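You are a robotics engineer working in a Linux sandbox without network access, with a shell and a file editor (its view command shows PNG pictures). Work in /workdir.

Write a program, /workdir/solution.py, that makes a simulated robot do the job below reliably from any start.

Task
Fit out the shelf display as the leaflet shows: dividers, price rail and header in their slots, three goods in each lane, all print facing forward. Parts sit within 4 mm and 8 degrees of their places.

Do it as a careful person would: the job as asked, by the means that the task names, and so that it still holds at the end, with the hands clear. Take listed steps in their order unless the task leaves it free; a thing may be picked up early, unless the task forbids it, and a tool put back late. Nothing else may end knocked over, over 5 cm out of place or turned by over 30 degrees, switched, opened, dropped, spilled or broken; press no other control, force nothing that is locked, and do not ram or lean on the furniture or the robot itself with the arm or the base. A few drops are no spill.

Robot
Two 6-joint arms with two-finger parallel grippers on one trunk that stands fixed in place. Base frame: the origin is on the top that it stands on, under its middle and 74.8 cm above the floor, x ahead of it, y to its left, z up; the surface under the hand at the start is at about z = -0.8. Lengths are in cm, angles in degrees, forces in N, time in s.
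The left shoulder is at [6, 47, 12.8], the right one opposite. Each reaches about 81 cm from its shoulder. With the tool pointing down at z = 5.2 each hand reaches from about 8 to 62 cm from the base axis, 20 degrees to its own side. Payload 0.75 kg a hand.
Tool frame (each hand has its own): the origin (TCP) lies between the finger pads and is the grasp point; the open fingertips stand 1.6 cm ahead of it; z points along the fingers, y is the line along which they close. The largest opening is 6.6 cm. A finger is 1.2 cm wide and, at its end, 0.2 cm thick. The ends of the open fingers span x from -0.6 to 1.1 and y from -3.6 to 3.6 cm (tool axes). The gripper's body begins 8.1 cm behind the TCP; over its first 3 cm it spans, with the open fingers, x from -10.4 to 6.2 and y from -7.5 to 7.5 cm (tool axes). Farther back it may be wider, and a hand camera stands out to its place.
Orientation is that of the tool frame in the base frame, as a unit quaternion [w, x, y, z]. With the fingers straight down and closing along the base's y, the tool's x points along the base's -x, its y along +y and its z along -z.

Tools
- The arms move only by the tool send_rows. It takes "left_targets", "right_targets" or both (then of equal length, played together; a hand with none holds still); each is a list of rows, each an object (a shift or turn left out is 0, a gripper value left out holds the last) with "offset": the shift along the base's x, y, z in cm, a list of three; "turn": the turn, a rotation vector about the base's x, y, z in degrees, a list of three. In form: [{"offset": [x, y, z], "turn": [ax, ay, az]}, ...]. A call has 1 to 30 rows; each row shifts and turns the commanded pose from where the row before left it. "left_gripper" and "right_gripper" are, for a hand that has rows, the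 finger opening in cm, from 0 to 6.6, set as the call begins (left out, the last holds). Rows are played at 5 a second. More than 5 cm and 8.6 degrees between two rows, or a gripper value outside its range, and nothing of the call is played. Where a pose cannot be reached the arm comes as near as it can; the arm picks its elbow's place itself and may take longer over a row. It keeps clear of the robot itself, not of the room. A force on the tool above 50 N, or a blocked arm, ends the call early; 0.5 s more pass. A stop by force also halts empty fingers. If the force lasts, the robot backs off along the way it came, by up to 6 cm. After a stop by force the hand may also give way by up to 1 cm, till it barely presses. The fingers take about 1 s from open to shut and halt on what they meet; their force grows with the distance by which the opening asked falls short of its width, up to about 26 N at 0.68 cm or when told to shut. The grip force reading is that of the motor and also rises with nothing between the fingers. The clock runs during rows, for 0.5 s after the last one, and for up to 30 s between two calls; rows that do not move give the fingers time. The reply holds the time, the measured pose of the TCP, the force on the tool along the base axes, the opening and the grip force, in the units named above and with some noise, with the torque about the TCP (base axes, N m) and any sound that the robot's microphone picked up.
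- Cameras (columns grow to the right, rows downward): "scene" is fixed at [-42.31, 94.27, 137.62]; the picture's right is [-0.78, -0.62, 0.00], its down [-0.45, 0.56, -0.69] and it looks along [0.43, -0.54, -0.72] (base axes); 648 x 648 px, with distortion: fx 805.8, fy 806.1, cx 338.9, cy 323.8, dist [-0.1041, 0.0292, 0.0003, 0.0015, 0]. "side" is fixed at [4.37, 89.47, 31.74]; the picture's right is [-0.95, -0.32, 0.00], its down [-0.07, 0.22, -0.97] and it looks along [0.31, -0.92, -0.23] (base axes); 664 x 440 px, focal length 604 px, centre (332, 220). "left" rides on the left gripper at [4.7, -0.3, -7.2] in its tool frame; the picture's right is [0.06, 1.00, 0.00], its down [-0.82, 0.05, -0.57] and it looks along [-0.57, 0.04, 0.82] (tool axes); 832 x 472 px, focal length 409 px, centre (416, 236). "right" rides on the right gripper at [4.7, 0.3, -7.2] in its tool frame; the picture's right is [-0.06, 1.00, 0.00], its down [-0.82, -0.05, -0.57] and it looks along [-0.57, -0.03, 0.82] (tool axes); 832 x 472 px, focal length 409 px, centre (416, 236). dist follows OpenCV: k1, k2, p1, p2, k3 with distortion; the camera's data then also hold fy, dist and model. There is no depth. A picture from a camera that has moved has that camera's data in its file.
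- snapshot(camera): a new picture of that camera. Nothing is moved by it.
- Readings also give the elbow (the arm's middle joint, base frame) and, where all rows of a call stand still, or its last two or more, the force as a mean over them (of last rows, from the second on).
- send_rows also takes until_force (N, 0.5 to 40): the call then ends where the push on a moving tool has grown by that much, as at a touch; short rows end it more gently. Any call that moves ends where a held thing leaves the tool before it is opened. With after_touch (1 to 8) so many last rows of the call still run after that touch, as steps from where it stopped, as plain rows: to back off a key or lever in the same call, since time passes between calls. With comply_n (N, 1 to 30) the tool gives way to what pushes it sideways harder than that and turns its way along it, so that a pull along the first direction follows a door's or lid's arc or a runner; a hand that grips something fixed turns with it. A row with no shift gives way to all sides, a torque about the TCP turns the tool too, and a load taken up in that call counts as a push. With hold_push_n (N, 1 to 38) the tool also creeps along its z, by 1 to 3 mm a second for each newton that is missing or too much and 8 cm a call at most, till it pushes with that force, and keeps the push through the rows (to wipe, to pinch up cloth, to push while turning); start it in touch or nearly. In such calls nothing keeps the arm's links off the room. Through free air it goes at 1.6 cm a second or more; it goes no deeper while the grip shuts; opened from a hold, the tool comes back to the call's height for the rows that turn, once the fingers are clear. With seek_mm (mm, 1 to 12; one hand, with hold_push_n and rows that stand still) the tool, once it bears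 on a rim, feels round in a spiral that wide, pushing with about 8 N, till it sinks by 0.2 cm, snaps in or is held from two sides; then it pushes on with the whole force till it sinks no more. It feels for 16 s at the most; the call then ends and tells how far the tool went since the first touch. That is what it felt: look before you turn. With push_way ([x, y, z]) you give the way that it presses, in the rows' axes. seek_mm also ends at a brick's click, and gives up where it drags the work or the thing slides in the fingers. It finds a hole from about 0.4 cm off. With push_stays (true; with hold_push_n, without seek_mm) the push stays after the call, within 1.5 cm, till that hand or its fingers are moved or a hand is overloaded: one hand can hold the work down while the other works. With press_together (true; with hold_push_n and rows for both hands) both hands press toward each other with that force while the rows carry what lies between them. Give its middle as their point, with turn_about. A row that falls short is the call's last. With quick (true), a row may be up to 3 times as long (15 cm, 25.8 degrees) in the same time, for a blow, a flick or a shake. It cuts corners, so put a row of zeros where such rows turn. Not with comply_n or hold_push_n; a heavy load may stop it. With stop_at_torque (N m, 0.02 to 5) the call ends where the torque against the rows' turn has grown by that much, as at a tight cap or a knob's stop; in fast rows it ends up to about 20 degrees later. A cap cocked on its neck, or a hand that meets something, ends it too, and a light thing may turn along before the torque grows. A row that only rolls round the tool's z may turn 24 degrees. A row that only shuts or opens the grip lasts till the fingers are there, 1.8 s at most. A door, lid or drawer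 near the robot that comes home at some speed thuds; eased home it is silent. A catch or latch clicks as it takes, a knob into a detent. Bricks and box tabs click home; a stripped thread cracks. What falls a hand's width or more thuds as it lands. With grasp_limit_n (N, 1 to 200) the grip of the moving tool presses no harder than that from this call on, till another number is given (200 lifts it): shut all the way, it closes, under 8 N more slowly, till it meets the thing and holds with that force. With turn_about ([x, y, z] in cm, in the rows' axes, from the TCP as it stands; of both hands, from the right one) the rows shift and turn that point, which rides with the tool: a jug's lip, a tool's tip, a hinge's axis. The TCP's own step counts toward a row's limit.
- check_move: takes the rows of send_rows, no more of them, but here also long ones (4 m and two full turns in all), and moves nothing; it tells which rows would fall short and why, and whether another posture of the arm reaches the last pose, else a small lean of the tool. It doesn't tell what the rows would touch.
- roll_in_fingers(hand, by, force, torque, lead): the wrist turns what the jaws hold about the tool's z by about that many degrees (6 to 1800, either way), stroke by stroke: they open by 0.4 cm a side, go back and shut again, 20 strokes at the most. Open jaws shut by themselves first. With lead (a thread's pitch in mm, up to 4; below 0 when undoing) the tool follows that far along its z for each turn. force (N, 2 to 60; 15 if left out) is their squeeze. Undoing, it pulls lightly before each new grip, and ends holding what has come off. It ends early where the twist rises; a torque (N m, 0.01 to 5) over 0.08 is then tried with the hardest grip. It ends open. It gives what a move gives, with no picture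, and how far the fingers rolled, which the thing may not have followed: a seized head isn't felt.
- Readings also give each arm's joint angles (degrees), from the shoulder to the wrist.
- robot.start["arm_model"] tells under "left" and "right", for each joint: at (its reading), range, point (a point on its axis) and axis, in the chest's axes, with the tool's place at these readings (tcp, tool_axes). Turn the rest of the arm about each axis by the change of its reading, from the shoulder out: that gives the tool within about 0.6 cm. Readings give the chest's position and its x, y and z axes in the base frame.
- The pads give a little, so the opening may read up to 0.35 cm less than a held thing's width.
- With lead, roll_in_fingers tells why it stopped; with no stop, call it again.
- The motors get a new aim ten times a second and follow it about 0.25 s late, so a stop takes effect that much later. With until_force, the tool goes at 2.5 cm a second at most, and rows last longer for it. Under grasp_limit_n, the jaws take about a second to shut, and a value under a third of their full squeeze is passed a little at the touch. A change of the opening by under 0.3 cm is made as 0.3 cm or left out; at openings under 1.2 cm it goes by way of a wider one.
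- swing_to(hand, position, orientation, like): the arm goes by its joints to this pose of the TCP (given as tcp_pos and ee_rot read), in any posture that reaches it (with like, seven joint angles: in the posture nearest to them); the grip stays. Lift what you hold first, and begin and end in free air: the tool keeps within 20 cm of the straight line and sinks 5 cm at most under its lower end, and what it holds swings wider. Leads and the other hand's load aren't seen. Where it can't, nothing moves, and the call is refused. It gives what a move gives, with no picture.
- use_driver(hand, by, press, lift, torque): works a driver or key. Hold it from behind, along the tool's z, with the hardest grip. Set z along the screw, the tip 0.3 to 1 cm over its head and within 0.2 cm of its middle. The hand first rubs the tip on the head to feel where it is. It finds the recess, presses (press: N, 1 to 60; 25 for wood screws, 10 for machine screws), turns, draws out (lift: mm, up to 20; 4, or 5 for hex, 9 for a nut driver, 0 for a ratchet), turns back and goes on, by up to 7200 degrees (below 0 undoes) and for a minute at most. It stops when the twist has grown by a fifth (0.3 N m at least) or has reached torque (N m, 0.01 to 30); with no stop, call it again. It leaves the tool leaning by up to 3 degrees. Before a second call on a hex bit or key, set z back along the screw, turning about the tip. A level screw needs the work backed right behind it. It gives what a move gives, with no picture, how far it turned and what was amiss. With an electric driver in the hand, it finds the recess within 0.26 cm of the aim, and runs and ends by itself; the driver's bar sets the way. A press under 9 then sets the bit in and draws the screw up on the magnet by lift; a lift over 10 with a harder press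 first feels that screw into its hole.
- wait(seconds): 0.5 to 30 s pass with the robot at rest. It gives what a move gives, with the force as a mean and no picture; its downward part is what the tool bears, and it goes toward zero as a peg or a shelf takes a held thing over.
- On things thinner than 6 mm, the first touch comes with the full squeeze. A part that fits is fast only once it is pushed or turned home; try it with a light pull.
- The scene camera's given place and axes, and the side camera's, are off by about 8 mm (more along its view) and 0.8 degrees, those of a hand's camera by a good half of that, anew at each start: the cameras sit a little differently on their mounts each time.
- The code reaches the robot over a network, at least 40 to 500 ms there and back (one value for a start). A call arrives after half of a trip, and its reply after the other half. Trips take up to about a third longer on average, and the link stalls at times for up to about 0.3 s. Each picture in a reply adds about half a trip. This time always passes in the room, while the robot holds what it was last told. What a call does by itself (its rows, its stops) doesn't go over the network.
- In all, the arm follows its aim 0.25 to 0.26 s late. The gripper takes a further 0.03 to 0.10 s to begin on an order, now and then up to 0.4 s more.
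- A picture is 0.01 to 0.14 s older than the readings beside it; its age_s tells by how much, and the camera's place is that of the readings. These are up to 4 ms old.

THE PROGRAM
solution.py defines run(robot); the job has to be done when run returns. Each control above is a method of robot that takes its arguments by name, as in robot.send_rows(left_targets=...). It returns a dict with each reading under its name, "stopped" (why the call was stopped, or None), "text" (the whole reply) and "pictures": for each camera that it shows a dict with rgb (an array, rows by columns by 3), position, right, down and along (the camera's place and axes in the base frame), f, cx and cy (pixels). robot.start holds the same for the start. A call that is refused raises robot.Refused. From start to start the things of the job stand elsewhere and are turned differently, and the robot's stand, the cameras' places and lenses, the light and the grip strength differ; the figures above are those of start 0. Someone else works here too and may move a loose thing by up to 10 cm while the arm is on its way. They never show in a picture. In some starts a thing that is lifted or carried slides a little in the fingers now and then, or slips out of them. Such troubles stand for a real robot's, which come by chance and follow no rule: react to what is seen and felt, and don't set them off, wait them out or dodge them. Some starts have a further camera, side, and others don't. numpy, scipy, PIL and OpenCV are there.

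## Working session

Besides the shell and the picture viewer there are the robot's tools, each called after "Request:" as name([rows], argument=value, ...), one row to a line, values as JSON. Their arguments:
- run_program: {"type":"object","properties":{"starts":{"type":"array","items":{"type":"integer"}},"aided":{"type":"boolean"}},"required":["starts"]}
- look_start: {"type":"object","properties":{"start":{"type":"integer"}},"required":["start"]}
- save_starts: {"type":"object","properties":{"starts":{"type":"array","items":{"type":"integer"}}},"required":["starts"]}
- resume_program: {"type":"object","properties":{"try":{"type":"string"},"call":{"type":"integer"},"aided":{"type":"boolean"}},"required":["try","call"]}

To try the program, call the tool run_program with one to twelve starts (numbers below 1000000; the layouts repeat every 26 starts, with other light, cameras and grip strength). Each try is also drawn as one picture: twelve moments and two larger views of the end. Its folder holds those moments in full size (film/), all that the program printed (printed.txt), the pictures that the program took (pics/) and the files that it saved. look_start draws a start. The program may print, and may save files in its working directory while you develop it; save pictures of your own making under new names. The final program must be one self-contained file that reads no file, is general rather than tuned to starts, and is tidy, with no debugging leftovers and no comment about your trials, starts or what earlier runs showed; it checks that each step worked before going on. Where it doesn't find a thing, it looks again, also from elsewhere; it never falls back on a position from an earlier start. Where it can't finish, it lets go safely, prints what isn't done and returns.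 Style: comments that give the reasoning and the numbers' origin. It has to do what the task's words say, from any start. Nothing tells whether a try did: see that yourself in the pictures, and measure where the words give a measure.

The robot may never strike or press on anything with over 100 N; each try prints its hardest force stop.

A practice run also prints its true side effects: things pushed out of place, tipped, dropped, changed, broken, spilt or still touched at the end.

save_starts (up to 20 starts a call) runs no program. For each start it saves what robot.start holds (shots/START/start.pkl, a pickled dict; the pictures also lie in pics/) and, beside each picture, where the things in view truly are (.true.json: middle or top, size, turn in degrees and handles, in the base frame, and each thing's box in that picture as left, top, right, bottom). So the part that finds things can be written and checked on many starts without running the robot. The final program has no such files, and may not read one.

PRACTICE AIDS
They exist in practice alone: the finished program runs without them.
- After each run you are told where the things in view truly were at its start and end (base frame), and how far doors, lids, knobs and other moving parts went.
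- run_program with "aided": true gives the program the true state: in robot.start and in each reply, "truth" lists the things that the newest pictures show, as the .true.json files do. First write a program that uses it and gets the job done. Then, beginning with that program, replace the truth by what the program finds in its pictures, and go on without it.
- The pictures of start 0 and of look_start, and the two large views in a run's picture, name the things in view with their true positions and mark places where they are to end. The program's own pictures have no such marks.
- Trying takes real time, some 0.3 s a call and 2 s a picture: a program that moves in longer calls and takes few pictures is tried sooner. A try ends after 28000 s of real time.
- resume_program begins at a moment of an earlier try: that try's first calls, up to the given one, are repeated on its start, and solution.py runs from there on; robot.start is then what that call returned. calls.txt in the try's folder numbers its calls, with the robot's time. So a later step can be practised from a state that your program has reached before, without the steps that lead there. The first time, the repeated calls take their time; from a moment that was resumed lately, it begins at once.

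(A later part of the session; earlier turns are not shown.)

View /workdir/view/retries_c.png

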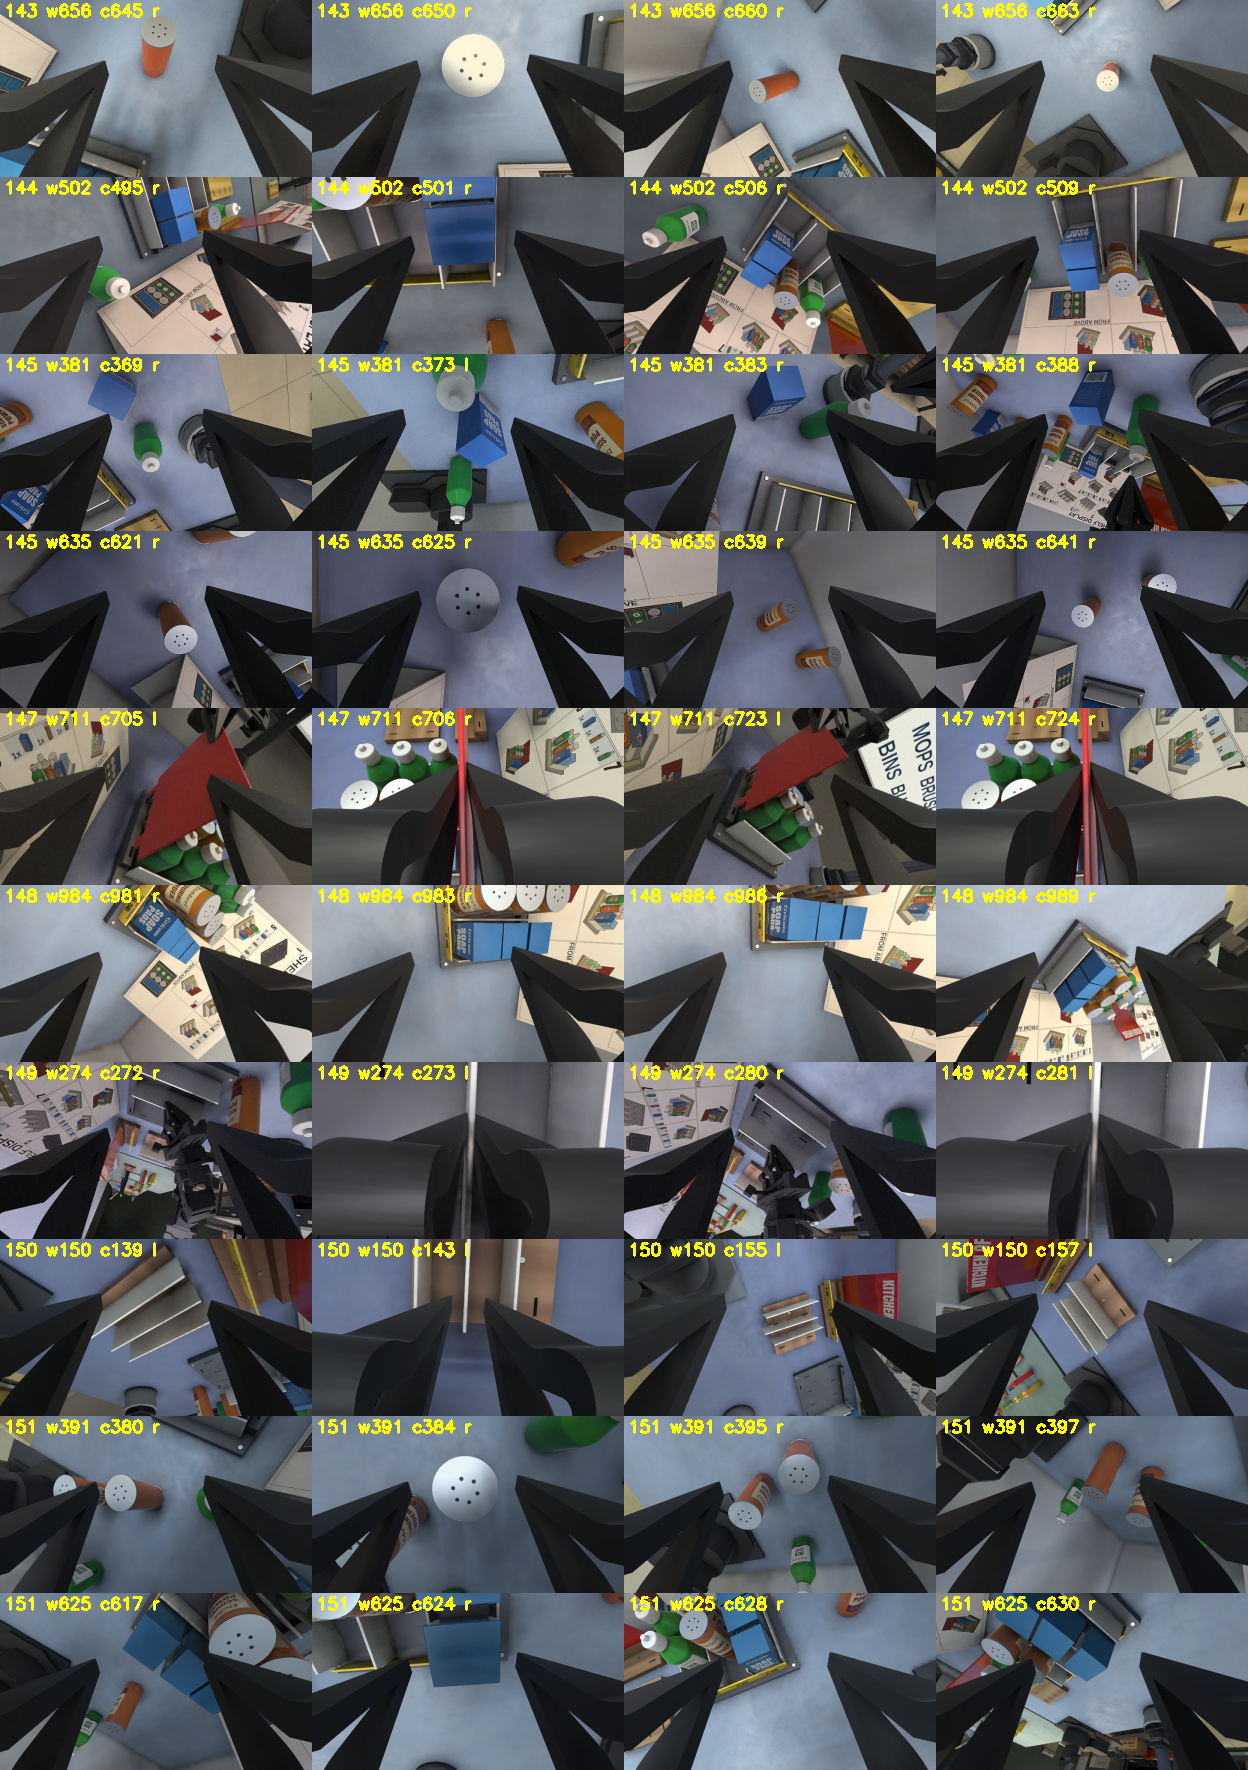

